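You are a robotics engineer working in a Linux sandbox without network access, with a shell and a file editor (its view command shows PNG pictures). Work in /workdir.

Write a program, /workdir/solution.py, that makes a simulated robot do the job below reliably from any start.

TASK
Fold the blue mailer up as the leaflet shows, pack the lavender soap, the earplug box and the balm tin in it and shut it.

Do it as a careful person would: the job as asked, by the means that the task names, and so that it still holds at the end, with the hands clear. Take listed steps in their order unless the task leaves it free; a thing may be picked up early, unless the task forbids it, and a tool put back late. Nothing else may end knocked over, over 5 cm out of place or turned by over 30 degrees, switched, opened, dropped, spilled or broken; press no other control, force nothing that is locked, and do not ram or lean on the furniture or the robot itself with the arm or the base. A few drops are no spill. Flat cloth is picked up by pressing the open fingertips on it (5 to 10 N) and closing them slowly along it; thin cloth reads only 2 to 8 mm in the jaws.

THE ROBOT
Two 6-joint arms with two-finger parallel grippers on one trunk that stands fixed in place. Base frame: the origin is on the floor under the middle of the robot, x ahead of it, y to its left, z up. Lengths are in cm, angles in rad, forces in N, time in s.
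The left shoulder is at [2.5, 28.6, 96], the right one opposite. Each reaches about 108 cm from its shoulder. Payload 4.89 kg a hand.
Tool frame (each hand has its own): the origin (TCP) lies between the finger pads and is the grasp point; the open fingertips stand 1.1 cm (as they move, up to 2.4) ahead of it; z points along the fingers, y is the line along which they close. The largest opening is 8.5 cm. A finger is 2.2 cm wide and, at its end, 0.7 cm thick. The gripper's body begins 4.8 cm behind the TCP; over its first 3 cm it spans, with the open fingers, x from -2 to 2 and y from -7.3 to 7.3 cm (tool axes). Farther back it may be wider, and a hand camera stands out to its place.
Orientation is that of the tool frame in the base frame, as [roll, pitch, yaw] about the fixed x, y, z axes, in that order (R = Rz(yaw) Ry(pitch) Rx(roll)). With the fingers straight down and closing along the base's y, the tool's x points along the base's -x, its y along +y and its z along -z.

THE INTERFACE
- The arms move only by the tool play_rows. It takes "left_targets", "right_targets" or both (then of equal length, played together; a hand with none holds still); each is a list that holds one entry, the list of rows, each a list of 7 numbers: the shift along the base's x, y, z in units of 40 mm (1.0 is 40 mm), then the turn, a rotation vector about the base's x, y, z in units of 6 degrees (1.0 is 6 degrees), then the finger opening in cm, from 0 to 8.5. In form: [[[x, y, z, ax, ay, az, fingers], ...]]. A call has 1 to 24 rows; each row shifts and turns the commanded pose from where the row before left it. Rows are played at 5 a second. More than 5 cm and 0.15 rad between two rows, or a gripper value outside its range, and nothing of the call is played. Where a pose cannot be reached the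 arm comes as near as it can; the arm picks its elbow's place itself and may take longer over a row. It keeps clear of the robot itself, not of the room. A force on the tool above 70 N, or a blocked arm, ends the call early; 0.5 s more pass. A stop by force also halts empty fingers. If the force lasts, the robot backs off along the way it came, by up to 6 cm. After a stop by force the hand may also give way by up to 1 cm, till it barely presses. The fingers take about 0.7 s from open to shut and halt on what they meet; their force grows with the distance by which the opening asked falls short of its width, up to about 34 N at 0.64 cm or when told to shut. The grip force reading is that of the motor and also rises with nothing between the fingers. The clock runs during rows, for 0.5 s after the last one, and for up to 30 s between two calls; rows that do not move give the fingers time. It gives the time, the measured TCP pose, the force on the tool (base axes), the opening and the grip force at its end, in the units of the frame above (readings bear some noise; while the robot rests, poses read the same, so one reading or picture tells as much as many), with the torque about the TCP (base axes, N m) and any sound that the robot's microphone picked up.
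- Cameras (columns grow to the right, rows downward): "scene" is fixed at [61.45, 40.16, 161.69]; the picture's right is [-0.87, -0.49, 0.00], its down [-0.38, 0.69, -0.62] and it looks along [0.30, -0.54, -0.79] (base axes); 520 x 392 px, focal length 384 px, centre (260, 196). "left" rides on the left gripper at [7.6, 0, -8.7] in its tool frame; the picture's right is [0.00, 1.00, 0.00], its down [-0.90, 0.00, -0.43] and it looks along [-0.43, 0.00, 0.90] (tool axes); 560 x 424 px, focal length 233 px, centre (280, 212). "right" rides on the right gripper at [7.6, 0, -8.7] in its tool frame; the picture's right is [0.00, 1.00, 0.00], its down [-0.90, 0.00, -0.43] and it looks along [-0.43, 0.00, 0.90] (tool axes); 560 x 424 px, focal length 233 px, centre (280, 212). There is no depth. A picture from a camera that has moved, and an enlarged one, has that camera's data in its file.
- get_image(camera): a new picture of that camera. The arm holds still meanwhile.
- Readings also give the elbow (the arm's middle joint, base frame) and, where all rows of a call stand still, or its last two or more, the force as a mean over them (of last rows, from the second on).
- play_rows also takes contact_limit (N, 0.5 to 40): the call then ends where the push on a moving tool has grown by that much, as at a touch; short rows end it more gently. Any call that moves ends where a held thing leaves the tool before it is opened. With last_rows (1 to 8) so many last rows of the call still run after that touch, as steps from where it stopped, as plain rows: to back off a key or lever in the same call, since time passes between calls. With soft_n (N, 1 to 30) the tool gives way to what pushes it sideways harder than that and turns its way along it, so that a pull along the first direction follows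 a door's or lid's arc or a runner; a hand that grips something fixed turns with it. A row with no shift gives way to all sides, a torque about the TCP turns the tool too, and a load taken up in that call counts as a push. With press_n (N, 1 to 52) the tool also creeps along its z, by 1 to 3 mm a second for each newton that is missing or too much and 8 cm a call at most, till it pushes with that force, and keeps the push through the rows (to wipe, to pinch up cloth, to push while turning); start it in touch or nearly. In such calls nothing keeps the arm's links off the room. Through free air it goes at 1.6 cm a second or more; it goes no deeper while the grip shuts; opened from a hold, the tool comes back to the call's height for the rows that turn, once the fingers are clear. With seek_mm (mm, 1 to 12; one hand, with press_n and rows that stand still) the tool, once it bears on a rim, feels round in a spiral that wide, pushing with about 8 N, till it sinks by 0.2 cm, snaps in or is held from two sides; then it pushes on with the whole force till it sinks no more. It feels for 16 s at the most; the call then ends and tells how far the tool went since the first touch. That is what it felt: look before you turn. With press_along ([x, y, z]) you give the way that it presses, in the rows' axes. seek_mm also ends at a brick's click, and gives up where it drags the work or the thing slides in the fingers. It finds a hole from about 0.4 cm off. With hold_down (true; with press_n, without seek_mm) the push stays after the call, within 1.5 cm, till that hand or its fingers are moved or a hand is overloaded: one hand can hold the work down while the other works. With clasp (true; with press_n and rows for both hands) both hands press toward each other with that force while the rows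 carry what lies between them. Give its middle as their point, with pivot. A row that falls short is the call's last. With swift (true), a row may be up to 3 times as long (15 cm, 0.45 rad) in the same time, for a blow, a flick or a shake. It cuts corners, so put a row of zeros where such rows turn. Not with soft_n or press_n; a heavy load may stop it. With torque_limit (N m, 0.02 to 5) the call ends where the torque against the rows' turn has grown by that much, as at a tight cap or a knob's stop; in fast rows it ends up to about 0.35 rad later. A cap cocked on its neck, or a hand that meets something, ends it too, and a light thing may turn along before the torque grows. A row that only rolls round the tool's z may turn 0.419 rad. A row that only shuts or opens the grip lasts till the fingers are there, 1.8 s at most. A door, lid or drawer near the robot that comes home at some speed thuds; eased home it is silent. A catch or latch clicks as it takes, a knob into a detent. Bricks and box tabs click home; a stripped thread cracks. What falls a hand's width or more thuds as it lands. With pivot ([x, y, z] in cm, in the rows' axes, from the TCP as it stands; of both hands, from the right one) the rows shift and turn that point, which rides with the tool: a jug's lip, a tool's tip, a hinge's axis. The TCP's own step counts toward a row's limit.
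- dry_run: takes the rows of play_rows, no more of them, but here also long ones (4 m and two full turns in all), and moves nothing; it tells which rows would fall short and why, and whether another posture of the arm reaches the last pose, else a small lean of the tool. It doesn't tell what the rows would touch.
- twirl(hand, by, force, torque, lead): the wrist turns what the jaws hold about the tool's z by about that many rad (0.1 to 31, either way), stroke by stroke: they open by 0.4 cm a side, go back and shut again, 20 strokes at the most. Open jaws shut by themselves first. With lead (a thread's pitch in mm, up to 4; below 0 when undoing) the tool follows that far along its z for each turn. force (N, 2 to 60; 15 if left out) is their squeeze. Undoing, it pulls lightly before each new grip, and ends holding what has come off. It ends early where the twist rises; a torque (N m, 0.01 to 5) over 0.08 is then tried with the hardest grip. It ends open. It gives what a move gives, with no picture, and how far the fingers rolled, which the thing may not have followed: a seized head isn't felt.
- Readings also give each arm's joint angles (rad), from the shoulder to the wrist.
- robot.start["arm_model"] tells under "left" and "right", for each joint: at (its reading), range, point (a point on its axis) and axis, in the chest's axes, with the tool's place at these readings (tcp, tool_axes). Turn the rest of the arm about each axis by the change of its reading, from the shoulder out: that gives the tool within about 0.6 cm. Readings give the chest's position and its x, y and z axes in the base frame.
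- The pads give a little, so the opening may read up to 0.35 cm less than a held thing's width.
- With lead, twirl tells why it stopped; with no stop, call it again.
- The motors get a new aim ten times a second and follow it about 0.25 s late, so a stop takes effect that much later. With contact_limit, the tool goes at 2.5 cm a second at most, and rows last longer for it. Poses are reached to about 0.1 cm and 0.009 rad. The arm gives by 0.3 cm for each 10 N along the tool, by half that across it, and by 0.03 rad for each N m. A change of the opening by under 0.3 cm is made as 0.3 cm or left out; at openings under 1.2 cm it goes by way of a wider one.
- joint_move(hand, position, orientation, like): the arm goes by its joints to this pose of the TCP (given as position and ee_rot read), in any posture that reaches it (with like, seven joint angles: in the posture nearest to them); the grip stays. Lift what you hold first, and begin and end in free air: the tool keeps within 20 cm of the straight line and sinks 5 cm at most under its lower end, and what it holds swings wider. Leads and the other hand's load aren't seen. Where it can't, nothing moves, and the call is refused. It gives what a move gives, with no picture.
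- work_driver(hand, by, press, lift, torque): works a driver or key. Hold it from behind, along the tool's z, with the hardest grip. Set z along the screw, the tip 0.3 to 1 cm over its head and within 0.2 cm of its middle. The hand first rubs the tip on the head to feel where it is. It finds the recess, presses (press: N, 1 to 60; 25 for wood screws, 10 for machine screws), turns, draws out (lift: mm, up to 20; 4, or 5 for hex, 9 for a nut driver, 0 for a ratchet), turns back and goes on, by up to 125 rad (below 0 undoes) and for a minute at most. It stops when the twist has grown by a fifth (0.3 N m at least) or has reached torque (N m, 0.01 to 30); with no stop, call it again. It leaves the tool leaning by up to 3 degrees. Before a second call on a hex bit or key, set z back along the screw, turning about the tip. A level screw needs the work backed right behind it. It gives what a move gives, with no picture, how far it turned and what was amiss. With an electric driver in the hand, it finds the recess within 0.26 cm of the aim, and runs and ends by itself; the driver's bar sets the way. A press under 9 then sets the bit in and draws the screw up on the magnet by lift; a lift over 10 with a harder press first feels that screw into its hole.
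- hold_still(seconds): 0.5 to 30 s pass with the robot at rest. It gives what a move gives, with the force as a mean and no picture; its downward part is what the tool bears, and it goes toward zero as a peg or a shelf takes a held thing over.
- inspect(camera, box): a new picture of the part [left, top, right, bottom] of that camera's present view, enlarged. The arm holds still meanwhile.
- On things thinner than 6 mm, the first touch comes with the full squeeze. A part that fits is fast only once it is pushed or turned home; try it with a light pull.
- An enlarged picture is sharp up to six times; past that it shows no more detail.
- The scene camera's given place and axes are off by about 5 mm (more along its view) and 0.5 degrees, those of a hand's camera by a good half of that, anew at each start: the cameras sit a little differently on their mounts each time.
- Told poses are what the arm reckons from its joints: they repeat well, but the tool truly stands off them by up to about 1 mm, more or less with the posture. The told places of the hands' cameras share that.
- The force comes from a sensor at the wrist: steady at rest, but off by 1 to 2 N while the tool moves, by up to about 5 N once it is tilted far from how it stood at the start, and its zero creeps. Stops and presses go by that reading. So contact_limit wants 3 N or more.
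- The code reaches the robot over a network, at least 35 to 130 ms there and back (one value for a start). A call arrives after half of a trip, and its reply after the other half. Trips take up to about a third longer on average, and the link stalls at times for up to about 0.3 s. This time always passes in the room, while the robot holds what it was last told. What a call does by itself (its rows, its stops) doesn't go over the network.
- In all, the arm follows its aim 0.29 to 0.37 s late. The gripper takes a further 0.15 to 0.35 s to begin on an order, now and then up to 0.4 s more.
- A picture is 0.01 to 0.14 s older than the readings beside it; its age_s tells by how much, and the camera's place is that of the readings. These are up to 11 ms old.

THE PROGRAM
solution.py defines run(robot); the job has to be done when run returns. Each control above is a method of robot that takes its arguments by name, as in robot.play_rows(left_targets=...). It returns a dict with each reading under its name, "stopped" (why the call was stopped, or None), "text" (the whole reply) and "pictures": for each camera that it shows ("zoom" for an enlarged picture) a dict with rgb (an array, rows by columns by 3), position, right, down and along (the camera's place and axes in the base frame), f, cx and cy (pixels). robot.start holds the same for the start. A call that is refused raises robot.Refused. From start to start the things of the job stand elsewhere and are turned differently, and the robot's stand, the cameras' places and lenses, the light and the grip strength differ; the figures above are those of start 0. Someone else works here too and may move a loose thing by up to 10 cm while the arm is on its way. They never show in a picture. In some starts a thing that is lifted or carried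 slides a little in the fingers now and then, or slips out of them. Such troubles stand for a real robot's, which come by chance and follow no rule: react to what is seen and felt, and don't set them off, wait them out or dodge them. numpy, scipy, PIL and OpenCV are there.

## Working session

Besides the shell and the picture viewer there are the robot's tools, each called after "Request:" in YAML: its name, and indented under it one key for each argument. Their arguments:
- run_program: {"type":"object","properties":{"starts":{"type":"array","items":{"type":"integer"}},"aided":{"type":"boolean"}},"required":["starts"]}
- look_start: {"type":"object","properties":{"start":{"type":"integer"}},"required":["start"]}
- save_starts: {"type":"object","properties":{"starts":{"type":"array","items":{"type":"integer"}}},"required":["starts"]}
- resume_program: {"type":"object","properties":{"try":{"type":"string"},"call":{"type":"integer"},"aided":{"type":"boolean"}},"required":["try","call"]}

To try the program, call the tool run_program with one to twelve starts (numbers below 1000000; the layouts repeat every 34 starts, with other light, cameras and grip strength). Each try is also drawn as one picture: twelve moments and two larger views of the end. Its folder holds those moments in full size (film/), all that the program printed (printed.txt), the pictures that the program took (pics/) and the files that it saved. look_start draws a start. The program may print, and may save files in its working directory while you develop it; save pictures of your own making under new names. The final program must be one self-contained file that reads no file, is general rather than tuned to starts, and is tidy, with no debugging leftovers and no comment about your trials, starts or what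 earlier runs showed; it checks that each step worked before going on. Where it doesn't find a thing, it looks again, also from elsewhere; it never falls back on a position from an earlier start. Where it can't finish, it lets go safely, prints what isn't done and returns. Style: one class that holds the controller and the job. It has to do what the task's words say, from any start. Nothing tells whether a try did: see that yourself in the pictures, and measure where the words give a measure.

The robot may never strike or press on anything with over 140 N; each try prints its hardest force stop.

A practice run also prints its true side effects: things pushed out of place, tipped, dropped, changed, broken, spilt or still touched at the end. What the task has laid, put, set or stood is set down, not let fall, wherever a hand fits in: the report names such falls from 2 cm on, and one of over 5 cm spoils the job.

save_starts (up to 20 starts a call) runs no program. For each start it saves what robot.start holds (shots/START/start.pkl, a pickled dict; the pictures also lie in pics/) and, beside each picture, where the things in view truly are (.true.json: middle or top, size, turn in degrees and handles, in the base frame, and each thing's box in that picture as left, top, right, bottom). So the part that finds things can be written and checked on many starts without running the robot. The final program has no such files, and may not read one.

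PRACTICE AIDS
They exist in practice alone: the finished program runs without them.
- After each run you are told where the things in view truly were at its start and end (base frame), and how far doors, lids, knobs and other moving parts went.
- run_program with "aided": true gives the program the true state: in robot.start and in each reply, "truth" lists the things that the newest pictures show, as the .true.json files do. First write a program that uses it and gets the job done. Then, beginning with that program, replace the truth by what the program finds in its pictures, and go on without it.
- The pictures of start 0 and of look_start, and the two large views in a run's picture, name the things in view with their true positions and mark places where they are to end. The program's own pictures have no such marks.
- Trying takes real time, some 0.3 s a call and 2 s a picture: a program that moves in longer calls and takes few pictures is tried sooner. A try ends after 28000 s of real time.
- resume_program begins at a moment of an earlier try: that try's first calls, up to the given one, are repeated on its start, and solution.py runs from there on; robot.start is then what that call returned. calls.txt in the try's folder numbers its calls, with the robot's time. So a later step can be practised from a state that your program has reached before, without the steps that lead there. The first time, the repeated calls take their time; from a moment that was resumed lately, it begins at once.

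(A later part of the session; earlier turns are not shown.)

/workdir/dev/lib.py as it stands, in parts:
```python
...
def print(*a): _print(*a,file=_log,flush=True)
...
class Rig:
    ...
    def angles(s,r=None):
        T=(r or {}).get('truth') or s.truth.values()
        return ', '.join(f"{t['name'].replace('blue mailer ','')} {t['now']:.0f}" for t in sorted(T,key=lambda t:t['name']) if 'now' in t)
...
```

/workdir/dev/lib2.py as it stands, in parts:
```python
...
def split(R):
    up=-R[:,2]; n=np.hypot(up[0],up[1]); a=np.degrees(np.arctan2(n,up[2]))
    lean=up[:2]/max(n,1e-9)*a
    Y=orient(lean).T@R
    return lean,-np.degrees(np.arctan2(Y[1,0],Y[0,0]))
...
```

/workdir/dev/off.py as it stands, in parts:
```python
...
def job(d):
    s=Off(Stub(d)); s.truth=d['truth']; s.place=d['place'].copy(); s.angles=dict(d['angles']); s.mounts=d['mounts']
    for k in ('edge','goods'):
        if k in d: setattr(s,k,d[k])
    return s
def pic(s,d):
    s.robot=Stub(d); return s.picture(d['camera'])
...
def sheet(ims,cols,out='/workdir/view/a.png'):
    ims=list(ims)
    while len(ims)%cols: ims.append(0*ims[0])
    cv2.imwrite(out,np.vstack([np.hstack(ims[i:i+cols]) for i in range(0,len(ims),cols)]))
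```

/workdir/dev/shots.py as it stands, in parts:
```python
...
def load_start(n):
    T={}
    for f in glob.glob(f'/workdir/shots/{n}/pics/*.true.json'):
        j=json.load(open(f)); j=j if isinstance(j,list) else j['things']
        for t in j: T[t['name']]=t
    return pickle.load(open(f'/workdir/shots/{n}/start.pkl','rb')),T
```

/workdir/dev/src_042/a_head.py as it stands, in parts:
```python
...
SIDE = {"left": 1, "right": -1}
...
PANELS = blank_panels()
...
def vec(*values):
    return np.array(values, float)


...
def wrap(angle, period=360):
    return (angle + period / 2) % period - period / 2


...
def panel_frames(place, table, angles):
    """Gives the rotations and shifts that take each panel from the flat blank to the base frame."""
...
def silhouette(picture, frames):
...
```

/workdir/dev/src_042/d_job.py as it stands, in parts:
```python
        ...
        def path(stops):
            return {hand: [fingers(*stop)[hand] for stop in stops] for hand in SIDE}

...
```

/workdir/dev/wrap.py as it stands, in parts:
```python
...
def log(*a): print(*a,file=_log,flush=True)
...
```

```bash
cd /workdir && sed -n 340,680p dev/src/d_job.py; cat dev/wrap.py
```

```text
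                self.place = vec(self.edge + FOLDING_INSET, self.place[1], 0)
                self.move(self.on_sides(["right"], 4, 0), 1)
                self.look(["left"])
            self.raise_side("left")
        self.stand_side_up("left")
        self.roll_in("left")

    def carry_tray(self):
        """Carries the tray by both its side walls to where it stands well on the table and clear of the goods."""
        self.take_sides(SIDE)
        self.move(self.on_sides(SIDE, 4.5, 0), 1)
        outline = list(itertools.product(range(-5, 6, 2), range(-8, 9, 2)))
        self.place = self.free_place(PACKING_INSET, outline, [(u, 0) for u in range(-4, 25, 2)], 21)
        self.place[1] = max(self.place[1], -29)  # beyond that the left arm can't reach the flap
        self.move(self.on_sides(SIDE, 4.5, 0), 1.5)
        self.move(self.on_sides(SIDE, 3.9, 0), 0.5)
        self.move({hand: 5 * path for hand, path in self.on_sides(SIDE, 3.9, 3).items()})
        self.move(self.on_sides(SIDE, 13, 3))
        self.look()

    def set_tray_right(self):
        if abs(self.place[0] - self.edge - PACKING_INSET) > 2.5 or abs(self.place[2]) > 10 or not -31 < self.place[1] < 6:
            self.carry_tray()

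    # ----- Packing -----

    def grasp_for(self, name):
        """Gives the hand that can fetch one of the goods, its yaw and lean and the width in its fingers, or None."""
        _, y, yaw = self.goods[name]
        length, width, _ = GOODS[name]["size"]
        ways = [(wrap(yaw + turn), length if turn % 180 else width) for turn in (0, 180, 90, 270)]
        if GOODS[name]["round"]:
            ways = [(turn, width) for turn in range(-90, 91, 15)]
        hands = sorted(SIDE, key=lambda hand: SIDE[hand] * (self.place[1] - y))
        ways.sort(key=lambda way: (way[1], abs(way[0])))
        for hand, (yaw, across), lean in itertools.product(hands, ways, (10, 15, 22)):
            grasp = {"hand": hand, "yaw": yaw, "lean": lean, "width": across}
            way_there = [self.over_good(name, grasp, height, min(OPEN, across + 2.4)) for height in (0, 4, 20)]
            way_back = [self.over_good(name, grasp, 4, across), *self.way_to_tray(name, grasp)]
            if self.passes_mailer(hand, [*way_there, self.lookout(hand)]) and self.passes_mailer(hand, way_back):
                return grasp
        return None

    def over_good(self, name, grasp, height, opening):
        """Gives a grasp's pose with the fingertips at that height; higher up it draws back toward the arm."""
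        x, y, _ = self.goods[name]
        back = 0.25 * max(0, height - 4) * unit((6 - x, 42 * SIDE[grasp["hand"]] - y, 0))
        rotation = turned(grasp["yaw"] * UP) @ orient((-grasp["lean"], 0))
        return self.tips(back + height * UP, opening=opening, rotation=rotation, place=(x, y, 0))

    def laden(self, grasp, height, u=0.3, aside=0, spare=-0.4):
        """Gives a pose of the hand that holds one of the goods square to the tray; spare widens its opening."""
        point = u, SIDE[grasp["hand"]] * aside, height
        position, rotation, _ = self.tips(point, (-min(grasp["lean"], 15), 0), opening=grasp["width"])
        return position, rotation, min(OPEN, grasp["width"] + spare)

    def way_to_tray(self, name, grasp):
        """Gives a path from one of the goods round the lid's wing to the tray's side, low over the table."""
        u, v, _ = vec(*(self.goods[name] - self.place)[:2], 0) @ turned(self.place[2] * UP)
        round_wing = [self.laden(grasp, 4.5, u, 27), self.laden(grasp, 4.5, -1, 25)] if u > 0 or abs(v) > 27 else []
        return [*round_wing, self.laden(grasp, 4.5, -1, 19)]

    def approach(self, name):
        """Brings a hand close over one of the goods, following it if it has been moved; gives the grasp."""
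        for _ in range(4):
            if name not in self.goods:
                self.hunt(name)
                self.look()
            grasp = self.grasp_for(name)
            if grasp is None:
                self.carry_tray()
                continue
            hand = grasp["hand"]
            self.move({hand: [self.over_good(name, grasp, 20, OPEN)]})
            for height in (15, 6):
                pose = self.over_good(name, grasp, height, min(OPEN, grasp["width"] + 2.4))
                seen = self.find_good(name, self.pictures_from({hand: pose}))
                self.note(f"{name} seen {seen}")
                change = None if seen is None else wrap(seen - self.goods[name], 180) * (1, 1, not GOODS[name]["round"])
                if seen is None or np.any(np.abs(change) > (1, 1, 10)):
                    break
                self.goods[name], grasp["yaw"] = seen, grasp["yaw"] + change[2]
            else:
                return grasp
            self.move({hand: [self.over_good(name, grasp, 20, OPEN)]})
            self.look([hand])
            if seen is None:
                del self.goods[name]
            else:
                self.goods[name] = seen
        raise RuntimeError(f"the {name} can't be got at")

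    def pick(self, name):
        """Feels for what one of the goods lies on, grips it just over that and lifts it; gives the grasp."""
        grasp = self.approach(name)
        hand, width = grasp["hand"], grasp["width"]
        wide = min(OPEN, width + 2.4)
        self.move({hand: [self.over_good(name, grasp, 3.4, wide)]}, 2)
        self.move({hand: [self.over_good(name, grasp, -0.4, wide)]}, 0.35, touch=4)
        position, rotation, _ = self.pose(hand)
        ground = (position + rotation[:, 2] * finger_reach(wide))[2] - self.table
        self.note(f"ground {ground:.2f}")
        if ground > 1.7:
            raise RuntimeError(f"a finger met something beside the {name}")
        self.move({hand: [(*self.over_good(name, grasp, ground + 0.4, width)[:2], wide)]}, 1)
        if abs(self.grip(hand, width - 0.4) - width) > 0.45 or not self.holds_good(hand):
            raise RuntimeError(f"the {name} isn't between the fingers")
        self.note("gripped")
        self.move({hand: [(*self.over_good(name, grasp, 4, width)[:2], width - 0.4)]}, 2)
        return grasp

    def in_tray(self, name, hand):
        """Looks down into the tray and tells whether one of the goods lies there."""
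        pictures = self.pictures_from({hand: self.tips((-2, SIDE[hand], 19), (-6, 8 * SIDE[hand]), opening=OPEN)})
        self.move({hand: [self.lookout(hand)]})
        for top in (self.stack + GOODS[name]["size"][2], 2.1):
            seen = self.find_good(name, pictures, top)
            self.note(f"in tray {seen}")
            if seen is not None and box_gap(seen[None, :2], self.place, (8, 13)) < 0:
                return True
        return False

    def pack(self, name):
        """Lays one of the goods in the middle of the tray, on those before it: the hand fits in nowhere else."""
        self.set_tray_right()
        if name in self.goods or not self.in_tray(name, "left"):
            self.lay_in(name, self.pick(name))
        self.stack += GOODS[name]["size"][2]

    def lay_in(self, name, grasp):
        """Carries one of the goods, as low as may be, to the tray and sets it down in it by feel."""
        hand, laden = grasp["hand"], partial(self.laden, grasp)

        def carry(path):
            if self.holds_good(hand):
                self.move({hand: path}, 3)
            if not self.holds_good(hand):
                raise RuntimeError(f"the {name} has slipped out")

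        way = self.way_to_tray(name, grasp)
        del self.goods[name]
        carry(way)
        self.look([OTHER[hand]])
        carry([laden(11, -1.5, 15), laden(11, -1), laden(10)])
        self.move({hand: [laden(self.stack + 1.8)]}, 0.5, touch=4)
        if not self.reading["stopped"]:
            self.move({hand: [laden(self.stack - 0.6)]}, 0.25, touch=3)
        self.note("down")
        if self.pose(hand)[0][2] > laden(7.8 - GOODS[name]["size"][2])[0][2]:
            carry([laden(12), laden(12, -1, 19)])
            raise RuntimeError(f"the {name} doesn't go into the tray")
        self.grip(hand, grasp["width"] + 0.7)
        self.move({hand: [laden(9.5, spare=0.7), laden(14, -1, spare=0.7)]}, 3)
        if not self.in_tray(name, hand):
            raise RuntimeError(f"the {name} isn't in the tray")
        self.look()

    # ----- Shutting -----

    def wall_holder(self, hand, back, opening):
        return self.tips(vec(-1.8, SIDE[hand] * 8, 6) + back * vec(-sind(35), 0, cosd(35)), (-35, 0), opening=opening)

    def take_wall(self, hand):
        """Holds the tray by the top of a side wall, from the front, clear of the wings; frees the other hand."""
        if self.width(hand) > 0.5:
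            return
        self.move({hand: [self.tips((-8, SIDE[hand] * 16, 16), (-30, 0), opening=3), self.wall_holder(hand, 6, 3)]})
        self.confirm([hand])
        self.move({hand: [self.wall_holder(hand, 0, 3)]}, 2)
        if not 0.6 < self.grip(hand, 0) < 1.4:
            raise RuntimeError(f"the {hand} wall isn't between the fingers")
        position, rotation, _ = self.aim[hand]
        self.move({hand: [(position - 0.25 * UP, rotation, 0)]})
        self.leave_wall(OTHER[hand])

    def leave_wall(self, hand):
        if self.width(hand) > 0.5:
            self.grip(hand, 3)
            self.move({hand: [self.wall_holder(hand, 6, 3),
                              self.tips((-8, SIDE[hand] * 20, 16), (-20, SIDE[hand] * 20))]}, 3)

    def crease_flap(self):
        """The left hand turns the flap forward in its fingers and then pushes it farther down."""
        hinge = vec(5.15, 0, 17.85)

        def pinch(angle, opening, back=0):
            along, left = vec(-sind(angle), 0, cosd(angle)), vec(0, 1, 0)
            z, x = -(cosd(60) * along + sind(60) * left), sind(60) * along - cosd(60) * left
            point = hinge + 4 * along + 4 * left - back * z
            return self.tips(point, opening=opening, rotation=np.column_stack([x, np.cross(z, x), z]))

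        def pusher(angle):
            face, radius = vec(cosd(angle), 0, sind(angle)), np.interp(angle, [50, 135], [6, 5.3])
            point = hinge + radius * vec(-sind(angle), 0, cosd(angle)) + vec(0, 1.5, 0) + 0.15 * face
            return self.tips(point, (np.interp(angle, [60, 135], [0, -20]), 25), face=face)

        self.set_tray_right()
        self.take_wall("right")
        self.move({"left": [pinch(0, 4, 14), pinch(0, 4, 6), pinch(0, 4)]}, 3)
        if self.grip("left", 0) < 0.15:
            raise RuntimeError("the flap isn't between the fingers")
        self.move({"left": [pinch(angle, 0) for angle in span(0, 82, 12)]})
        self.note("flap turned")
        self.wait(2)
        self.move({"left": [pinch(angle, 0) for angle in span(82, 52, 4)]})
        self.grip("left", 3)
        self.move({"left": [pinch(52, 3, 7), self.tips((-1, 12, 27), (0, 35), 20), self.tips((1, 1.5, 26), (0, 25))]}, 3)
        self.move({"left": [pusher(40)]}, 3)
        self.move({"left": [pusher(angle) for angle in span(40, 132, 14)]}, 1)
        self.note("flap over")
        self.wait(3)
        self.move({"left": [pusher(angle) for angle in span(132, 60, 5)] + [self.tips((-2, 16, 24), (0, 45))]}, 3)
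        self.angles["flap"] = 72
        self.look(["left"], ["flap", "lid"])
        self.expect("flap", 55)

    def crease_wing(self, hand):
        k = SIDE[hand]

        def beside(u, v):
            return self.tips((u, k * v, 13), (0, k * 63))

        def pusher(angle):
            face = vec(cosd(angle), k * sind(angle), 0)
            point = vec(5.15, k * 7.3, 12.4) + 4.8 * vec(-sind(angle), k * cosd(angle), 0) + 0.15 * face
            swing = np.interp(angle, [80, 150], [0, 10])
            return self.tips(point, 63 * vec(-sind(swing), k * cosd(swing)), k * swing, face=face)

        self.take_wall(OTHER[hand])
        self.move({hand: [beside(0, 19), beside(8.5, 17), pusher(-15)]})
        self.move({hand: [pusher(angle) for angle in span(-15, 168, 18)]}, 1.5)
        self.note("wing over")
        self.wait(3)
        self.move({hand: [pusher(angle) for angle in span(168, 80, 6)] + [beside(-1, 16)]}, 2)
        self.angles[f"{hand} wing"] = 90
        self.move({hand: [self.tips((-2, k * 18, 26), (0, k * 30))]})
        self.look([hand], [f"{hand} wing"], self.pictures_from({hand: self.tips((0, k * 6, 25), (0, k * 15))}))
        self.expect(f"{hand} wing", 72)

    def shut(self):
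        """The right hand lowers the lid and steers the flap in behind the front wall; the left one steadies."""
        hinge = vec(5.15, 1.5, 7.9)

        def along(angle):
            return vec(-sind(angle), 0, cosd(angle))

        def outside(angle):
            return vec(cosd(angle), 0, sind(angle))

        def steadier(height, out=0):
            return self.tips((-0.3, 8.8 + out, height), (0, 18), -90, opening=6.3)

        def on_lid(lid, radius=7.5, off=0, lean=8):
            return self.tips(hinge + radius * along(lid) + (0.15 + off) * outside(lid), (lean, -12), face=outside(lid))

        def on_flap(lid, flap, radius=4.5, off=0):
            point = hinge + 9.95 * along(lid) + radius * along(lid + flap) + (0.15 + off) * outside(lid + flap)
            return self.tips(point, (-15, -12), face=outside(lid + flap))

        self.leave_wall("left")
        self.look()
        self.move({"left": [steadier(14, 6)], "right": [self.tips((-2, -18, 26), (0, -20))]})
        self.confirm(["left"])
        self.move({"left": [steadier(9.2)]}, 3)
        self.bear_down("left", steadier(6.9))
        self.move({"right": [on_lid(0, 16, 1.5), on_lid(0, 7.5, 1.5)]})
        self.push("right", [on_lid(lid) for lid in span(0, 79, 14)])
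        self.note("lid over")
        self.wait(3)
        self.move({"right": [on_lid(lid) for lid in span(79, 45, 5)]
                   + [on_lid(45, 9, 4), on_flap(50, 68, off=5), on_flap(50, 68, off=2)]}, 2)
        self.note("creased")
        steering = [(50, 68), (47, 80), (44, 92), (41, 105), (41, 118), (47, 118), (53, 118), (58, 118)]
        self.push("right", [on_flap(*angles) for angles in steering])
        self.note("steered")
        self.move({"right": [on_flap(58, 108), on_flap(56, 95), on_flap(56, 95, -2, 2), on_lid(56, 8, 3), on_lid(56, 8, 1)]},
                  1.5)
        self.note("tucked")
        self.push("right", [on_lid(lid, 8, lean=4) for lid in span(56, 89, 8)])
        self.push("right", [on_lid(90, 8, off, 2) for off in (0, -0.15, -0.33)], limit=25)
        self.note("pressed")
        self.wait(5)
        self.move({"right": [on_lid(90, 8, 6, 2)]}, 1)
        self.move({"left": [steadier(9.2), steadier(14, 6)], "right": [self.tips((-5, -20, 20), (0, -20))]})
        self.angles.update({"lid": 90, "flap": 90, "left wing": 90, "right wing": 90})
        self.wait(5)
        self.look(loose=["lid"], more=self.pictures_from({"right": self.tips((-2, -24, 8), (0, -63), -90)}))
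        self.expect("lid", 84)

    # ----- The job -----

    def attempt(self, step, loose):
        """Runs a step; if it fails, clears the hands, looks how things stand and tries anew.

        Gives what went wrong the last time, or None."""
        for _ in range(TRIES):
            try:
                step()
                return None
            except (RuntimeError, self.robot.Refused) as error:
                trouble = error
            self.note(f"TROUBLE {trouble}")
            for recovery in (*(partial(self.withdraw, hand) for hand in sorted(SIDE, key=self.press)),
                             partial(self.look, loose=loose)):
                try:
                    recovery()
                except (RuntimeError, self.robot.Refused) as error:
                    print(f"While clearing the hands: {error}")
        return trouble

    def steps(self):
        """Gives the steps in their order, each with the panels that it may leave at any angle."""
        left, right = ([f"{hand} {name}" for name in SIDE_PANELS] for hand in SIDE)
        walls = ["front wall", "back wall"]
        return [
            ("find the blank and the goods", self.survey, []),
            ("raise the back wall", self.raise_back_wall, ["back wall", "lid"]),
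            ("raise the front wall", self.raise_front_wall, ["front wall"]),
            ("fold the left ears", self.fold_left_ears, walls + left[3:]),
            ("fold the right ears", self.fold_right_ears, walls + right[3:]),
            ("lock the right side", self.lock_right_side, walls + right[:3]),
            ("lock the left side", self.lock_left_side, left[:3]),
            *((f"pack the {name}", partial(self.pack, name), []) for name in GOODS),
            ("crease the flap", self.crease_flap, ["flap"]),
            *((f"crease the {hand} wing", partial(self.crease_wing, hand), [f"{hand} wing"]) for hand in SIDE),
            ("shut the lid", self.shut, ["lid", "flap"]),
        ]

    def run(self):
        steps = self.steps()
        for index, (_, step, loose) in enumerate(steps):
            trouble = self.attempt(step, loose)
            if trouble:
                print(f"Stopped: {trouble}. Not done: {', '.join(task for task, _, _ in steps[index:])}.")
                return
        print("The mailer is folded, packed and shut.")


# ================= dev only =================
import pickle as _pickle, time as _time
np.set_printoptions(precision=2, suppress=True, linewidth=200)
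_log=open('log.txt','w')
def log(*a): print(*a,file=_log,flush=True)
TN={'lid wing':'wing','tuck flap':'flap','lid flap':'flap'}
def short(n): return ''.join(w[0] for w in n.split()).upper()+('g' if 'wing' in n else '')
class Dev(MailerJob):
    def __init__(s,robot):
        super().__init__(robot); s.truth={}; s.n=0; s.shots=[]; s.take(robot.start); s.loud=False
    def take(s,r):
        for t in r.get('truth') or []:
            n=t['name'].replace('blue mailer ','')
            for a,b in TN.items(): n=n.replace(a,b)
            s.truth[n]=t
    def call(s,control,**k):
        r=super().call(control,**k); s.n+=1; s.take(r)
        ex=' | '.join(l for l in r['text'].split('\n') if l.startswith('heard'))
        if r.get('stopped') or ex: log(f'   #{s.n}',str(r.get('stopped')).replace('the force on the tool changed by as much as was asked','touch')[:160],ex)
        if control=='get_image':
            p=dict(r['pictures'][k['camera']])
            _pickle.dump(dict(camera=k['camera'],shot=p,reading={a:b for a,b in s.reading.items() if a not in('pictures','text','truth','arm_model')},edge=s.edge,stack=s.stack,goods=dict(s.goods),truth=dict(s.truth),place=s.place,angles=dict(s.angles),mounts=s.mounts),open(f'shot{s.n:03d}.pkl','wb'))
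        return r
    def true_place(s):
        m=s.truth['blue mailer']; return vec(*m['centre'][:2],wrap(m['yaw']+90))
    def true_angles(s): return {n:s.truth[n]['now'] if n in s.truth and 'now' in s.truth[n] else 0. for n in PANELS}
    def note(s,tag=''):
        f=lambda h:'%.0f %.0f %.0f w%.2f'%(*s.reading[h+'_ft_force'],s.width(h))
        T=''
        if 'blue mailer' in s.truth:
            A={n:a for n,a in s.true_angles().items() if abs(a)>2.5 and not(s.angles['left inner wall']==90 and abs(a-90)<4.5 and n not in('lid','flap') and 'wing' not in n)}
            T=' '.join(f'{short(n)}={a:.0f}' for n,a in A.items())+' | d %.1f %.1f %.0f'%tuple(s.true_place()-s.place)
        log(f'#{s.n} t={s.reading["t"]:.0f}',tag,'|',T,'| L',f('left'),'R',f('right'))
    def tab(s,hand,tag=''):
        A=s.true_angles(); a,b,c=(A[f'{hand} {n}'] for n in('outer wall','wall top','inner wall'))
        v=8.3+7.8*cosd(a)+0.6*cosd(a+b)+7.85*cosd(a+b+c); z=0.15+7.8*sind(a)+0.6*sind(a+b)+7.85*sind(a+b+c)
        f=lambda h:'%.0f %.0f %.0f w%.2f g%.0f'%(*s.reading[h+'_ft_force'],s.width(h),s.reading[h+'_grip_force'])
        log(f'#{s.n} {tag} OW {a:.1f} WT {b:.1f} IW {c:.1f} tab v{v:.2f} z{z:.2f} FW {A["front wall"]:.1f} BW {A["back wall"]:.1f} |',f(hand),'| other',f(OTHER[hand]),'| d %.2f %.2f %.1f'%tuple(s.true_place()-s.place))
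    first,last=0,99
    def steps(s): return super().steps()[s.first:s.last+1]
    def go(s,first=0,last=99):
        s.first,s.last=first,last; s.run(); s.note('END'); s.picture('scene')
    def attempt(s,step,loose):
        log(f'== {getattr(step,"func",step).__name__} {getattr(step,"args","")} #{s.n}'); return super().attempt(step,loose)
    def look(s,*a,**k):
        super().look(*a,**k); s.note('look '+' '.join(f'{short(n)}={v:.0f}' for n,v in s.angles.items() if abs(v)>2.5 and v!=90))
    def fit(s,*a,**k):
        r=super().fit(*a,**k); log('   share %.2f'%r); return r
    fine=False
    def push(s,hand,path,*a,**k):
        if not s.fine: return super().push(hand,path,*a,**k)
        for i in range(0,len(path),2):
            try: super().push(hand,path[i:i+2],*a,**k)
            finally: s.note('  push')
```

```bash
cd /workdir; cat /tmp/st.py; for f in dev/res.sh dev/state.py dev/sum.sh dev/p.sh dev/looks.py dev/off.py dev/v.py; do echo "== $f"; cat $f; done; ls runs | tail -30
```

```text
import sys; sys.path.insert(0,'/workdir/dev')
from off import *
runs=[os.path.basename(r) for r in sorted(glob.glob('/workdir/runs/0[34]*')) if len(glob.glob(r+'/shot*.pkl'))>25]
for run in runs:
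    D=shots(run); out={}
    for k,d in D.items():
        if d['camera']=='scene' or k<20 or k>140 or 'blue mailer' not in d['truth']: continue
        s=job(d); P=pic(s,d); s.place=s.true_place(); A=s.true_angles()
        sil=S.silhouette(P,S.panel_frames(s.place,74,s.angles.values()))
        r,g,b=cv2.split(cv2.GaussianBlur(P['rgb'],(0,0),0.7)); q=np.log((b+4)/(r+4))
        inn=(cv2.erode(sil,np.ones((9,9)))>0)&(P['free']>0); ring=(cv2.dilate(sil,np.ones((25,25)))>0)&(cv2.dilate(sil,np.ones((11,11)))==0)&(P['free']>0)
        grip=(P['free']==0)&(np.arange(424)[:,None]>330)&(g<70)&(g>15)
        if inn.sum()<500: continue
        o=out.setdefault(d['camera'],[[],[],[],[]]); o[0]+=list(q[inn][::20]); o[1]+=list(q[ring][::10]); o[2].append(np.median(q[grip])); o[3]+=list(b[inn][::20])
    print(run[-10:],' || '.join(f"{c[0]} card {np.round(np.percentile(o[0],[3,15,50]),2)} bg {np.round(np.percentile(o[1],[50,90,98]),2)} grip {np.median(o[2]):.2f}±{np.std(o[2]):.2f}" for c,o in sorted(out.items())))
== dev/res.sh
#!/bin/bash
# res.sh run shot first [last]  -> solution.py that takes the state of that picture and runs these steps
cd /workdir
python3 - "$@" <<'P' | dev/mk2.sh
import sys,pickle
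run,k,first=sys.argv[1],int(sys.argv[2]),int(sys.argv[3]); last=int(sys.argv[4]) if len(sys.argv)>4 else 99
d=pickle.load(open(f'/workdir/runs/{run}/shot{k:03d}.pkl','rb'))
L=lambda a:[round(float(x),4) for x in a]
print('def run(robot):\n    s=Dev(robot)')
print(f'    s.place=vec(*{L(d["place"])}); s.edge={float(d["edge"])}; s.angles={ {n:round(float(a),1) for n,a in d["angles"].items()} }; s.stack={d.get("stack",5.5)}')
print(f'    s.mounts={{h:vec(*m) for h,m in { {h:L(m) for h,m in d["mounts"].items()} }.items()}}')
print(f'    s.goods={{h:vec(*m) for h,m in { {h:L(m) for h,m in d["goods"].items()} }.items()}}')
print(f'    s.look(); s.go({first},{last})')
P
== dev/state.py
import sys,pickle
run,k=sys.argv[1],int(sys.argv[2])
d=pickle.load(open(f'/workdir/runs/{run}/shot{k:03d}.pkl','rb'))
L=lambda a:[round(float(x),4) for x in a]
print('def run(robot):\n    s=Dev(robot)')
print(f'    s.place=vec(*{L(d["place"])}); s.edge={float(d["edge"])}; s.angles={ {n:round(float(a),1) for n,a in d["angles"].items()} }; s.stack={d.get("stack",5.5)}')
print(f'    s.mounts={{h:vec(*m) for h,m in { {h:L(m) for h,m in d["mounts"].items()} }.items()}}')
print(f'    s.goods={{h:vec(*m) for h,m in { {h:L(m) for h,m in d["goods"].items()} }.items()}}')
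== dev/sum.sh
#!/bin/bash
# sum.sh RUN
for d in /workdir/runs/$1_*; do echo "--- $(basename $d): $(grep -v '^$' $d/printed.txt | tr '\n' ' ' | cut -c1-400)"; grep -h "TROUBLE\|END" $d/log.txt | cut -c1-220; done
== dev/p.sh
#!/bin/bash
d=$(ls -d /workdir/runs/* | sort -t/ -k4 -n | tail -1); cat $(find $d -name log.txt)
== dev/looks.py
import sys,time; sys.path.insert(0,'/workdir/dev')
from off import *
def test(run,ks,loose):
    D=shots(run); d=D[ks[-1]]; s=job(d); P=[pic(s,D[k]) for k in ks]; t=time.time()
    for n in loose: s.scan(P,n)
    sc={n:s.angles[n] for n in loose}
    sh=S.MailerJob.fit(s,P,loose); A=s.true_angles()
    print(run,ks,'share %.2f'%sh,s.true_place()-s.place,{n:(round(sc[n]),round(s.angles[n],1),round(A[n],1)) for n in loose},'%.1fs'%(time.time()-t))
if __name__=='__main__':
    r='032_start4'
    test(r,(31,32),()); test(r,(47,48),('back wall','lid')); test(r,(61,62),('front wall',)); test(r,(86,),('front wall','back wall')); test(r,(106,),()); test(r,(124,125),()); test(r,(215,),('flap','lid')); test(r,(221,),('left wing',)); test('033_start4',(28,30),('left wing',))
    test('032_start21',(211,),('left wing',))
== dev/off.py
"""offline use of the vision on saved shots"""
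import sys,os,glob,pickle; sys.path.insert(0,'/workdir'); sys.path.insert(0,'/workdir/dev')
os.makedirs('/tmp/fk',exist_ok=True); os.chdir('/tmp/fk')
import numpy as np, cv2, solution as S
from solution import *
class Stub:
    def __init__(r,d): r.start=dict(d['reading']); r.d=d
    def get_image(r,camera): return dict(r.d['reading'],pictures={camera:r.d['shot']},text='')
class Off(S.Dev):
    call=S.MailerJob.call
def shots(run): return {int(f[-7:-4]):pickle.load(open(f,'rb')) for f in sorted(glob.glob(f'/workdir/runs/{run}/shot*.pkl'))}
def job(d):
    s=Off(Stub(d)); s.truth=d['truth']; s.place=d['place'].copy(); s.angles=dict(d['angles']); s.mounts=d['mounts']
    for k in ('edge','goods'):
        if k in d: setattr(s,k,d[k])
    return s
def pic(s,d):
    s.robot=Stub(d); return s.picture(d['camera'])
def draw(s,p,reach=3,scale=1):
    fr=panel_frames(s.place,s.table,s.angles.values()); p=s.mounted(p,s.mounts)
    im=np.uint8(p['rgb'][:,:,::-1]*(0.6+0.4*p['free'][...,None])).copy()
    im=cv2.resize(im,None,fx=scale,fy=scale,interpolation=cv2.INTER_CUBIC)
    px=(project(p,panel_points(fr,CORNERS,p['position']))+.5)*scale-.5
    for i in range(len(PANELS)): cv2.polylines(im,[np.int32(np.clip(px[CORNERS[:,0]==i],-9e3,9e3)*8)],True,(0,255,255),1,cv2.LINE_AA,3)
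    r,q,n,due=s.match_rims(p,fr,reach)
    for a in (q+.5)*scale-.5: cv2.circle(im,tuple(np.int32(a*8)),12,(0,0,255),-1,cv2.LINE_AA,3)
    cv2.putText(im,f'{len(r)}/{due}',(5,20),0,0.7,(0,0,255),2)
    return im
def sheet(ims,cols,out='/workdir/view/a.png'):
    ims=list(ims)
    while len(ims)%cols: ims.append(0*ims[0])
    cv2.imwrite(out,np.vstack([np.hstack(ims[i:i+cols]) for i in range(0,len(ims),cols)]))
== dev/v.py
import sys; sys.path.insert(0,'/workdir/dev')
from off import *
import cv2
run=sys.argv[1]; D=shots(run); out=[]
for k in map(int,sys.argv[2:]):
    d=D[k]; s=job(d); P=pic(s,d)
    if 'blue mailer' in s.truth: s.place=s.true_place()
    fr=S.panel_frames(s.place,s.table,s.angles.values())
    m=s.match_rims(P,fr,2); im=P['rgb'].astype(np.uint8).copy()
    sil=S.silhouette(P,fr); im[cv2.Canny(np.uint8(sil*255),50,100)>0]=(255,255,0)
    for p in m[1]: cv2.circle(im,(int(p[0]),int(p[1])),2,(255,0,0),-1)
    im[P['free']<0.5]//=2
    print(k,len(m[0]),m[3]); out.append(im)
cv2.imwrite('/workdir/view/a.png',np.hstack(out)[...,::-1])
031_start21
031_start28
031_start29
031_start3
031_start9
032_start21
032_start4
033_start4
034_start4
035_start4
036_start4
037_start10
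037_start11
037_start23
037_start29
037_start33
037_start7
038_start7
039_start11
040_start11
041_start11
041_start15
041_start29
041_start7
042_start0
042_start25
042_start3
042_start45
042_start63
042_start9
```

```bash
cd /workdir && python3 /tmp/st.py 2>&1 | tail -30; ls shots | wc -l; ls shots | tr '\n' ' '
```

```text
32_start21 l card [-0.14  0.51  0.62] bg [-0.46 -0.17  0.03] grip -0.16±0.05 || r card [0.51 0.56 0.61] bg [-0.53 -0.1   0.06] grip -0.10±0.01
032_start4 l card [0.05 0.71 0.77] bg [-0.31 -0.    0.06] grip 0.02±0.03 || r card [0.6  0.65 0.69] bg [-0.46 -0.08  0.1 ] grip -0.04±0.01
37_start10 l card [0.53 0.57 0.61] bg [-0.44 -0.15 -0.1 ] grip -0.17±0.03 || r card [0.59 0.64 0.68] bg [-0.46 -0.12  0.04] grip -0.07±0.01
37_start23 l card [0.48 0.52 0.56] bg [-0.44 -0.17 -0.12] grip -0.18±0.02 || r card [0.5  0.54 0.59] bg [-0.53 -0.15  0.01] grip -0.14±0.00
37_start29 l card [0.54 0.63 0.68] bg [-0.32 -0.1   0.56] grip -0.08±0.01 || r card [0.08 0.61 0.66] bg [-0.42 -0.01  0.65] grip -0.09±0.02
37_start33 l card [0.24 0.49 0.55] bg [-0.44 -0.19 -0.02] grip -0.23±0.05 || r card [0.53 0.59 0.64] bg [-0.49 -0.13  0.04] grip -0.12±0.01
037_start7 l card [0.49 0.55 0.6 ] bg [-0.43 -0.15  0.04] grip -0.15±0.02 || r card [0.53 0.58 0.63] bg [-0.49 -0.09  0.47] grip -0.10±0.01
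41_start11 l card [0.58 0.64 0.69] bg [-0.27 -0.06  0.15] grip -0.06±0.02 || r card [0.57 0.62 0.67] bg [-0.46 -0.06  0.11] grip -0.05±0.01
41_start15 l card [0.61 0.64 0.68] bg [-0.35 -0.07  0.02] grip -0.06±0.02 || r card [0.63 0.67 0.71] bg [-0.43 -0.07  0.11] grip -0.03±0.02
41_start29 l card [0.58 0.62 0.67] bg [-0.35 -0.1   0.02] grip -0.08±0.01 || r card [0.57 0.61 0.66] bg [-0.41 -0.11  0.07] grip -0.09±0.01
041_start7 l card [0.5  0.55 0.6 ] bg [-0.42 -0.14  0.1 ] grip -0.14±0.02 || r card [0.53 0.58 0.63] bg [-0.49 -0.1   0.07] grip -0.09±0.01
042_start0 l card [0.55 0.6  0.65] bg [-0.29 -0.08  0.05] grip -0.10±0.03 || r card [0.56 0.61 0.65] bg [-0.43 -0.12  0.07] grip -0.07±0.00
42_start25 l card [0.48 0.53 0.57] bg [-0.39 -0.16  0.01] grip -0.17±0.03 || r card [0.57 0.6  0.65] bg [-0.5  -0.09  0.08] grip -0.06±0.01
042_start3 l card [0.73 0.77 0.81] bg [-0.34  0.02  0.19] grip 0.07±0.02 || r card [0.82 0.86 0.91] bg [-0.3   0.1   0.31] grip 0.15±0.03
42_start45 l card [0.31 0.39 0.44] bg [-0.43 -0.26 -0.06] grip -0.34±0.02 || r card [0.57 0.62 0.67] bg [-0.39 -0.07  0.1 ] grip -0.03±0.01
42_start63 l card [0.59 0.63 0.67] bg [-0.39 -0.09 -0.02] grip -0.07±0.02 || r card [0.55 0.59 0.63] bg [-0.47 -0.13  0.04] grip -0.09±0.00
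042_start9 l card [0.59 0.64 0.68] bg [-0.35 -0.07  0.15] grip -0.07±0.03 || r card [0.63 0.67 0.72] bg [-0.44 -0.02  0.16] grip 0.01±0.01
34
0 1 10 11 12 13 14 15 16 17 18 19 2 20 21 22 23 24 25 26 27 28 29 3 30 31 32 33 4 5 6 7 8 9 
```

Request:
save_starts:
  starts: [100,101,102,103,104,105,106,107,108,109,110,111,112,113,114,115,116,117,118,119]

```text
shots/100: start.pkl, pics/000_scene.true.json, pics/000_right.true.json, pics/000_left.true.json
shots/101: start.pkl, pics/000_scene.true.json, pics/000_right.true.json, pics/000_left.true.json
shots/102: start.pkl, pics/000_scene.true.json, pics/000_right.true.json, pics/000_left.true.json
shots/103: start.pkl, pics/000_scene.true.json, pics/000_right.true.json, pics/000_left.true.json
shots/104: start.pkl, pics/000_scene.true.json, pics/000_right.true.json, pics/000_left.true.json
shots/105: start.pkl, pics/000_scene.true.json, pics/000_right.true.json, pics/000_left.true.json
shots/106: start.pkl, pics/000_scene.true.json, pics/000_right.true.json, pics/000_left.true.json
shots/107: start.pkl, pics/000_scene.true.json, pics/000_right.true.json, pics/000_left.true.json
shots/108: start.pkl, pics/000_scene.true.json, pics/000_right.true.json, pics/000_left.true.json
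shots/109: start.pkl, pics/000_scene.true.json, pics/000_right.true.json, pics/000_left.true.json
shots/110: start.pkl, pics/000_scene.true.json, pics/000_right.true.json, pics/000_left.true.json
shots/111: start.pkl, pics/000_scene.true.json, pics/000_right.true.json, pics/000_left.true.json
shots/112: start.pkl, pics/000_scene.true.json, pics/000_right.true.json, pics/000_left.true.json
shots/113: start.pkl, pics/000_scene.true.json, pics/000_right.true.json, pics/000_left.true.json
shots/114: start.pkl, pics/000_scene.true.json, pics/000_right.true.json, pics/000_left.true.json
shots/115: start.pkl, pics/000_scene.true.json, pics/000_right.true.json, pics/000_left.true.json
shots/116: start.pkl, pics/000_scene.true.json, pics/000_right.true.json, pics/000_left.true.json
shots/117: start.pkl, pics/000_scene.true.json, pics/000_right.true.json, pics/000_left.true.json
shots/118: start.pkl, pics/000_scene.true.json, pics/000_right.true.json, pics/000_left.true.json
shots/119: start.pkl, pics/000_scene.true.json, pics/000_right.true.json, pics/000_left.true.json
```

```bash
cd /workdir && cat dev/shots.py | head -40; ls shots/0 shots/0/pics; cat dev/fake2.py | head -60
```

```text
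import json,glob,pickle,numpy as np
def load_start(n):
    T={}
    for f in glob.glob(f'/workdir/shots/{n}/pics/*.true.json'):
        j=json.load(open(f)); j=j if isinstance(j,list) else j['things']
        for t in j: T[t['name']]=t
    return pickle.load(open(f'/workdir/shots/{n}/start.pkl','rb')),T
shots/0:
pics
start.pkl

shots/0/pics:
000_left.json
000_left.png
000_left.true.json
000_right.json
000_right.png
000_right.true.json
000_scene.json
000_scene.png
000_scene.true.json
"""a robot that only follows the rows"""
import sys,pickle,json,numpy as np,os,glob
from scipy.spatial.transform import Rotation as Rot
sys.path.insert(0,'/workdir'); sys.path.insert(0,'/workdir/dev')
from shots import load_start
class Fake:
    class Refused(Exception): pass
    def __init__(f,n):
        f.start,f.T=load_start(n); f.s=dict(f.start); f.s['text']=''; f.s['stopped']=None
        f.s['truth']=f.start['truth']=list(f.T.values())
    def play_rows(f,**k):
        for h in('left','right'):
            rows=k.get(h+'_targets',[[]])[0]
            assert len(rows)<=24
            for r in rows:
                assert np.linalg.norm(r[:3])*4<=5 and np.radians(np.linalg.norm(r[3:6])*6)<=0.15 and 0<=r[6]<=8.5,r
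                f.s[h+'_position']=np.array(f.s[h+'_position'])+4*np.array(r[:3])
                f.s[h+'_ee_rot']=(Rot.from_rotvec(np.radians(6*np.array(r[3:6])))*Rot.from_euler('xyz',f.s[h+'_ee_rot'])).as_euler('xyz'); f.s[h+'_gripper_width']=r[6]
            n=len(rows) or locals().get('n',0)
        f.s['t']+=0.6+0.2*max(len(k.get(h+'_targets',[[]])[0]) for h in('left','right'))
        return dict(f.s)
    def hold_still(f,seconds): f.s['t']+=seconds; return dict(f.s)
    def get_image(f,camera): return dict(f.s,pictures=f.start['pictures'])
if __name__=='__main__':
    os.makedirs('/tmp/fk',exist_ok=True); os.chdir('/tmp/fk')
    import solution as S
    for n in map(int,sys.argv[1:]):
        try: S.run(Fake(n))
        except RuntimeError as e: print(n,'ERR',e)
    print(open('log.txt').read())
```

```bash
cd /workdir && cat > /tmp/wb.py <<'E'
import sys; sys.path.insert(0,'/workdir/dev')
from off import *
from shots import load_start
ims=[]
for n in sorted(map(int,os.listdir('/workdir/shots'))):
    st,T=load_start(n); out=[]
    for cam in ('scene','left','right'):
        d=dict(reading={k:v for k,v in st.items() if k not in('pictures',)},shot=st['pictures'][cam],camera=cam,truth={},place=np.zeros(3),angles=dict.fromkeys(PANELS,0.),mounts={h:np.zeros(6) for h in SIDE})
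        s=job(d); P=pic(s,d); m=T['blue mailer']; s.place=vec(*m['centre'][:2],wrap(m['yaw']+90))
        sil=S.silhouette(P,S.panel_frames(s.place,74,s.angles.values()))
        r,g,b=cv2.split(cv2.GaussianBlur(P['rgb'],(0,0),0.7)); q=np.log((b+4)/(r+4))
        inn=(cv2.erode(sil,np.ones((7,7)))>0)&(P['free']>0)
        grip=(P['free']==0)&(g<70)&(g>15)
        g2=grip&(np.arange(len(g))[:,None]>330) if cam!='scene' else grip
        out.append(f"{cam[0]} card {np.median(q[inn]) if inn.sum()>50 else np.nan:.2f} g {np.median(q[grip]):.2f} g2 {np.median(q[g2]):.2f} d {np.median(q[inn])-np.median(q[grip]) if inn.sum()>50 else np.nan:.2f} n{grip.sum():5d} lv{np.median(g[grip]):.0f}")
        if n in(100,101,102) : ims.append(cv2.resize(np.uint8(P['rgb'][...,::-1]*(0.7+0.3*P['free'][...,None])),(420,318)))
    if n>=100 or n<6: print(n,' | '.join(out))
sheet(ims,3)
E
python3 /tmp/wb.py
```

```text
0 s card 0.78 g 0.07 g2 0.07 d 0.71 n11912 lv44 | l card 0.64 g -0.07 g2 -0.07 d 0.71 n41023 lv36 | r card 0.63 g -0.12 g2 -0.11 d 0.75 n40061 lv29
1 s card 0.66 g -0.12 g2 -0.12 d 0.78 n 6144 lv45 | l card 0.68 g -0.07 g2 -0.07 d 0.74 n42015 lv31 | r card 0.77 g -0.01 g2 -0.00 d 0.78 n47489 lv28
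2 s card 0.60 g -0.15 g2 -0.15 d 0.75 n 8995 lv45 | l card 0.47 g -0.35 g2 -0.34 d 0.82 n36189 lv29 | r card 0.64 g -0.18 g2 -0.17 d 0.82 n41577 lv27
3 s card 0.83 g 0.06 g2 0.06 d 0.78 n10037 lv34 | l card 0.81 g 0.06 g2 0.07 d 0.75 n42454 lv27 | r card 0.90 g 0.12 g2 0.13 d 0.78 n32316 lv27
4 s card 0.66 g -0.07 g2 -0.07 d 0.73 n 9908 lv48 | l card 0.77 g 0.04 g2 0.05 d 0.72 n46469 lv39 | r card 0.69 g -0.09 g2 -0.09 d 0.78 n37362 lv27
5 s card 0.65 g -0.14 g2 -0.14 d 0.79 n 4510 lv46 | l card 0.67 g -0.09 g2 -0.09 d 0.76 n42514 lv36 | r card 0.67 g -0.13 g2 -0.12 d 0.80 n44312 lv33
100 s card 0.71 g -0.07 g2 -0.07 d 0.77 n 5611 lv48 | l card 0.68 g -0.06 g2 -0.05 d 0.74 n43458 lv30 | r card 0.72 g -0.04 g2 -0.04 d 0.76 n43411 lv23
101 s card 0.57 g -0.14 g2 -0.14 d 0.71 n 9067 lv50 | l card 0.63 g -0.14 g2 -0.14 d 0.77 n41941 lv35 | r card 0.50 g -0.31 g2 -0.31 d 0.82 n40476 lv33
102 s card 0.64 g -0.09 g2 -0.09 d 0.73 n11144 lv44 | l card 0.67 g -0.07 g2 -0.06 d 0.74 n42122 lv40 | r card 0.66 g -0.21 g2 -0.20 d 0.87 n23486 lv23
103 s card 0.48 g -0.25 g2 -0.25 d 0.74 n 9050 lv42 | l card 0.55 g -0.20 g2 -0.19 d 0.75 n42616 lv33 | r card 0.51 g -0.30 g2 -0.30 d 0.81 n43041 lv26
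104 s card 0.62 g -0.16 g2 -0.16 d 0.78 n 3780 lv51 | l card 0.66 g -0.11 g2 -0.10 d 0.76 n45477 lv29 | r card 0.66 g -0.11 g2 -0.11 d 0.78 n45109 lv25
105 s card 0.67 g -0.07 g2 -0.07 d 0.74 n13279 lv43 | l card 0.72 g -0.00 g2 -0.00 d 0.72 n43352 lv32 | r card 0.74 g -0.03 g2 -0.02 d 0.77 n36430 lv29
106 s card 0.64 g -0.10 g2 -0.10 d 0.74 n 8859 lv36 | l card 0.71 g -0.02 g2 -0.01 d 0.72 n40816 lv32 | r card 0.65 g -0.12 g2 -0.12 d 0.77 n39900 lv26
107 s card 0.66 g -0.13 g2 -0.13 d 0.78 n 6863 lv43 | l card 0.63 g -0.15 g2 -0.15 d 0.78 n36893 lv32 | r card 0.66 g -0.10 g2 -0.10 d 0.77 n40659 lv29
108 s card 0.55 g -0.16 g2 -0.16 d 0.71 n14611 lv44 | l card 0.59 g -0.16 g2 -0.16 d 0.75 n43293 lv38 | r card 0.52 g -0.28 g2 -0.27 d 0.79 n44933 lv32
109 s card 0.62 g -0.13 g2 -0.13 d 0.75 n 8277 lv38 | l card 0.60 g -0.14 g2 -0.13 d 0.74 n36023 lv31 | r card 0.67 g -0.10 g2 -0.10 d 0.77 n41616 lv30
110 s card 0.69 g -0.05 g2 -0.05 d 0.74 n11959 lv49 | l card 0.70 g -0.03 g2 -0.02 d 0.72 n41552 lv31 | r card 0.69 g -0.06 g2 -0.06 d 0.75 n44021 lv29
111 s card 0.60 g -0.15 g2 -0.15 d 0.75 n 2920 lv59 | l card 0.58 g -0.18 g2 -0.18 d 0.76 n40018 lv33 | r card 0.61 g -0.16 g2 -0.15 d 0.77 n34195 lv31
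112 s card 0.80 g 0.02 g2 0.02 d 0.78 n 9682 lv50 | l card 0.71 g -0.04 g2 -0.03 d 0.75 n41374 lv34 | r card 0.76 g -0.00 g2 0.00 d 0.76 n42704 lv28
113 s card 0.63 g -0.12 g2 -0.12 d 0.75 n 6411 lv48 | l card 0.59 g -0.17 g2 -0.16 d 0.76 n39774 lv34 | r card 0.65 g -0.14 g2 -0.13 d 0.78 n47206 lv30
114 s card 0.72 g 0.04 g2 0.04 d 0.68 n 9477 lv49 | l card 0.67 g -0.06 g2 -0.05 d 0.73 n44518 lv36 | r card 0.75 g -0.02 g2 -0.02 d 0.77 n35314 lv31
115 s card 0.68 g -0.09 g2 -0.09 d 0.76 n 4011 lv52 | l card 0.72 g -0.02 g2 -0.02 d 0.75 n38731 lv34 | r card 0.73 g -0.04 g2 -0.03 d 0.77 n42177 lv33
116 s card 0.58 g -0.19 g2 -0.19 d 0.77 n 8592 lv55 | l card 0.63 g -0.12 g2 -0.12 d 0.75 n43745 lv35 | r card 0.63 g -0.17 g2 -0.16 d 0.80 n38535 lv29
117 s card 0.61 g -0.16 g2 -0.16 d 0.76 n 9183 lv31 | l card 0.69 g -0.05 g2 -0.05 d 0.74 n37069 lv31 | r card 0.65 g -0.09 g2 -0.09 d 0.75 n37207 lv30
118 s card 0.64 g -0.12 g2 -0.12 d 0.76 n 8149 lv33 | l card 0.67 g -0.12 g2 -0.11 d 0.79 n33829 lv31 | r card 0.73 g -0.11 g2 -0.10 d 0.83 n39861 lv24
119 s card 0.74 g 0.02 g2 0.02 d 0.72 n 4003 lv53 | l card 0.77 g 0.05 g2 0.05 d 0.72 n44494 lv31 | r card 0.74 g -0.01 g2 -0.01 d 0.75 n43446 lv23
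```

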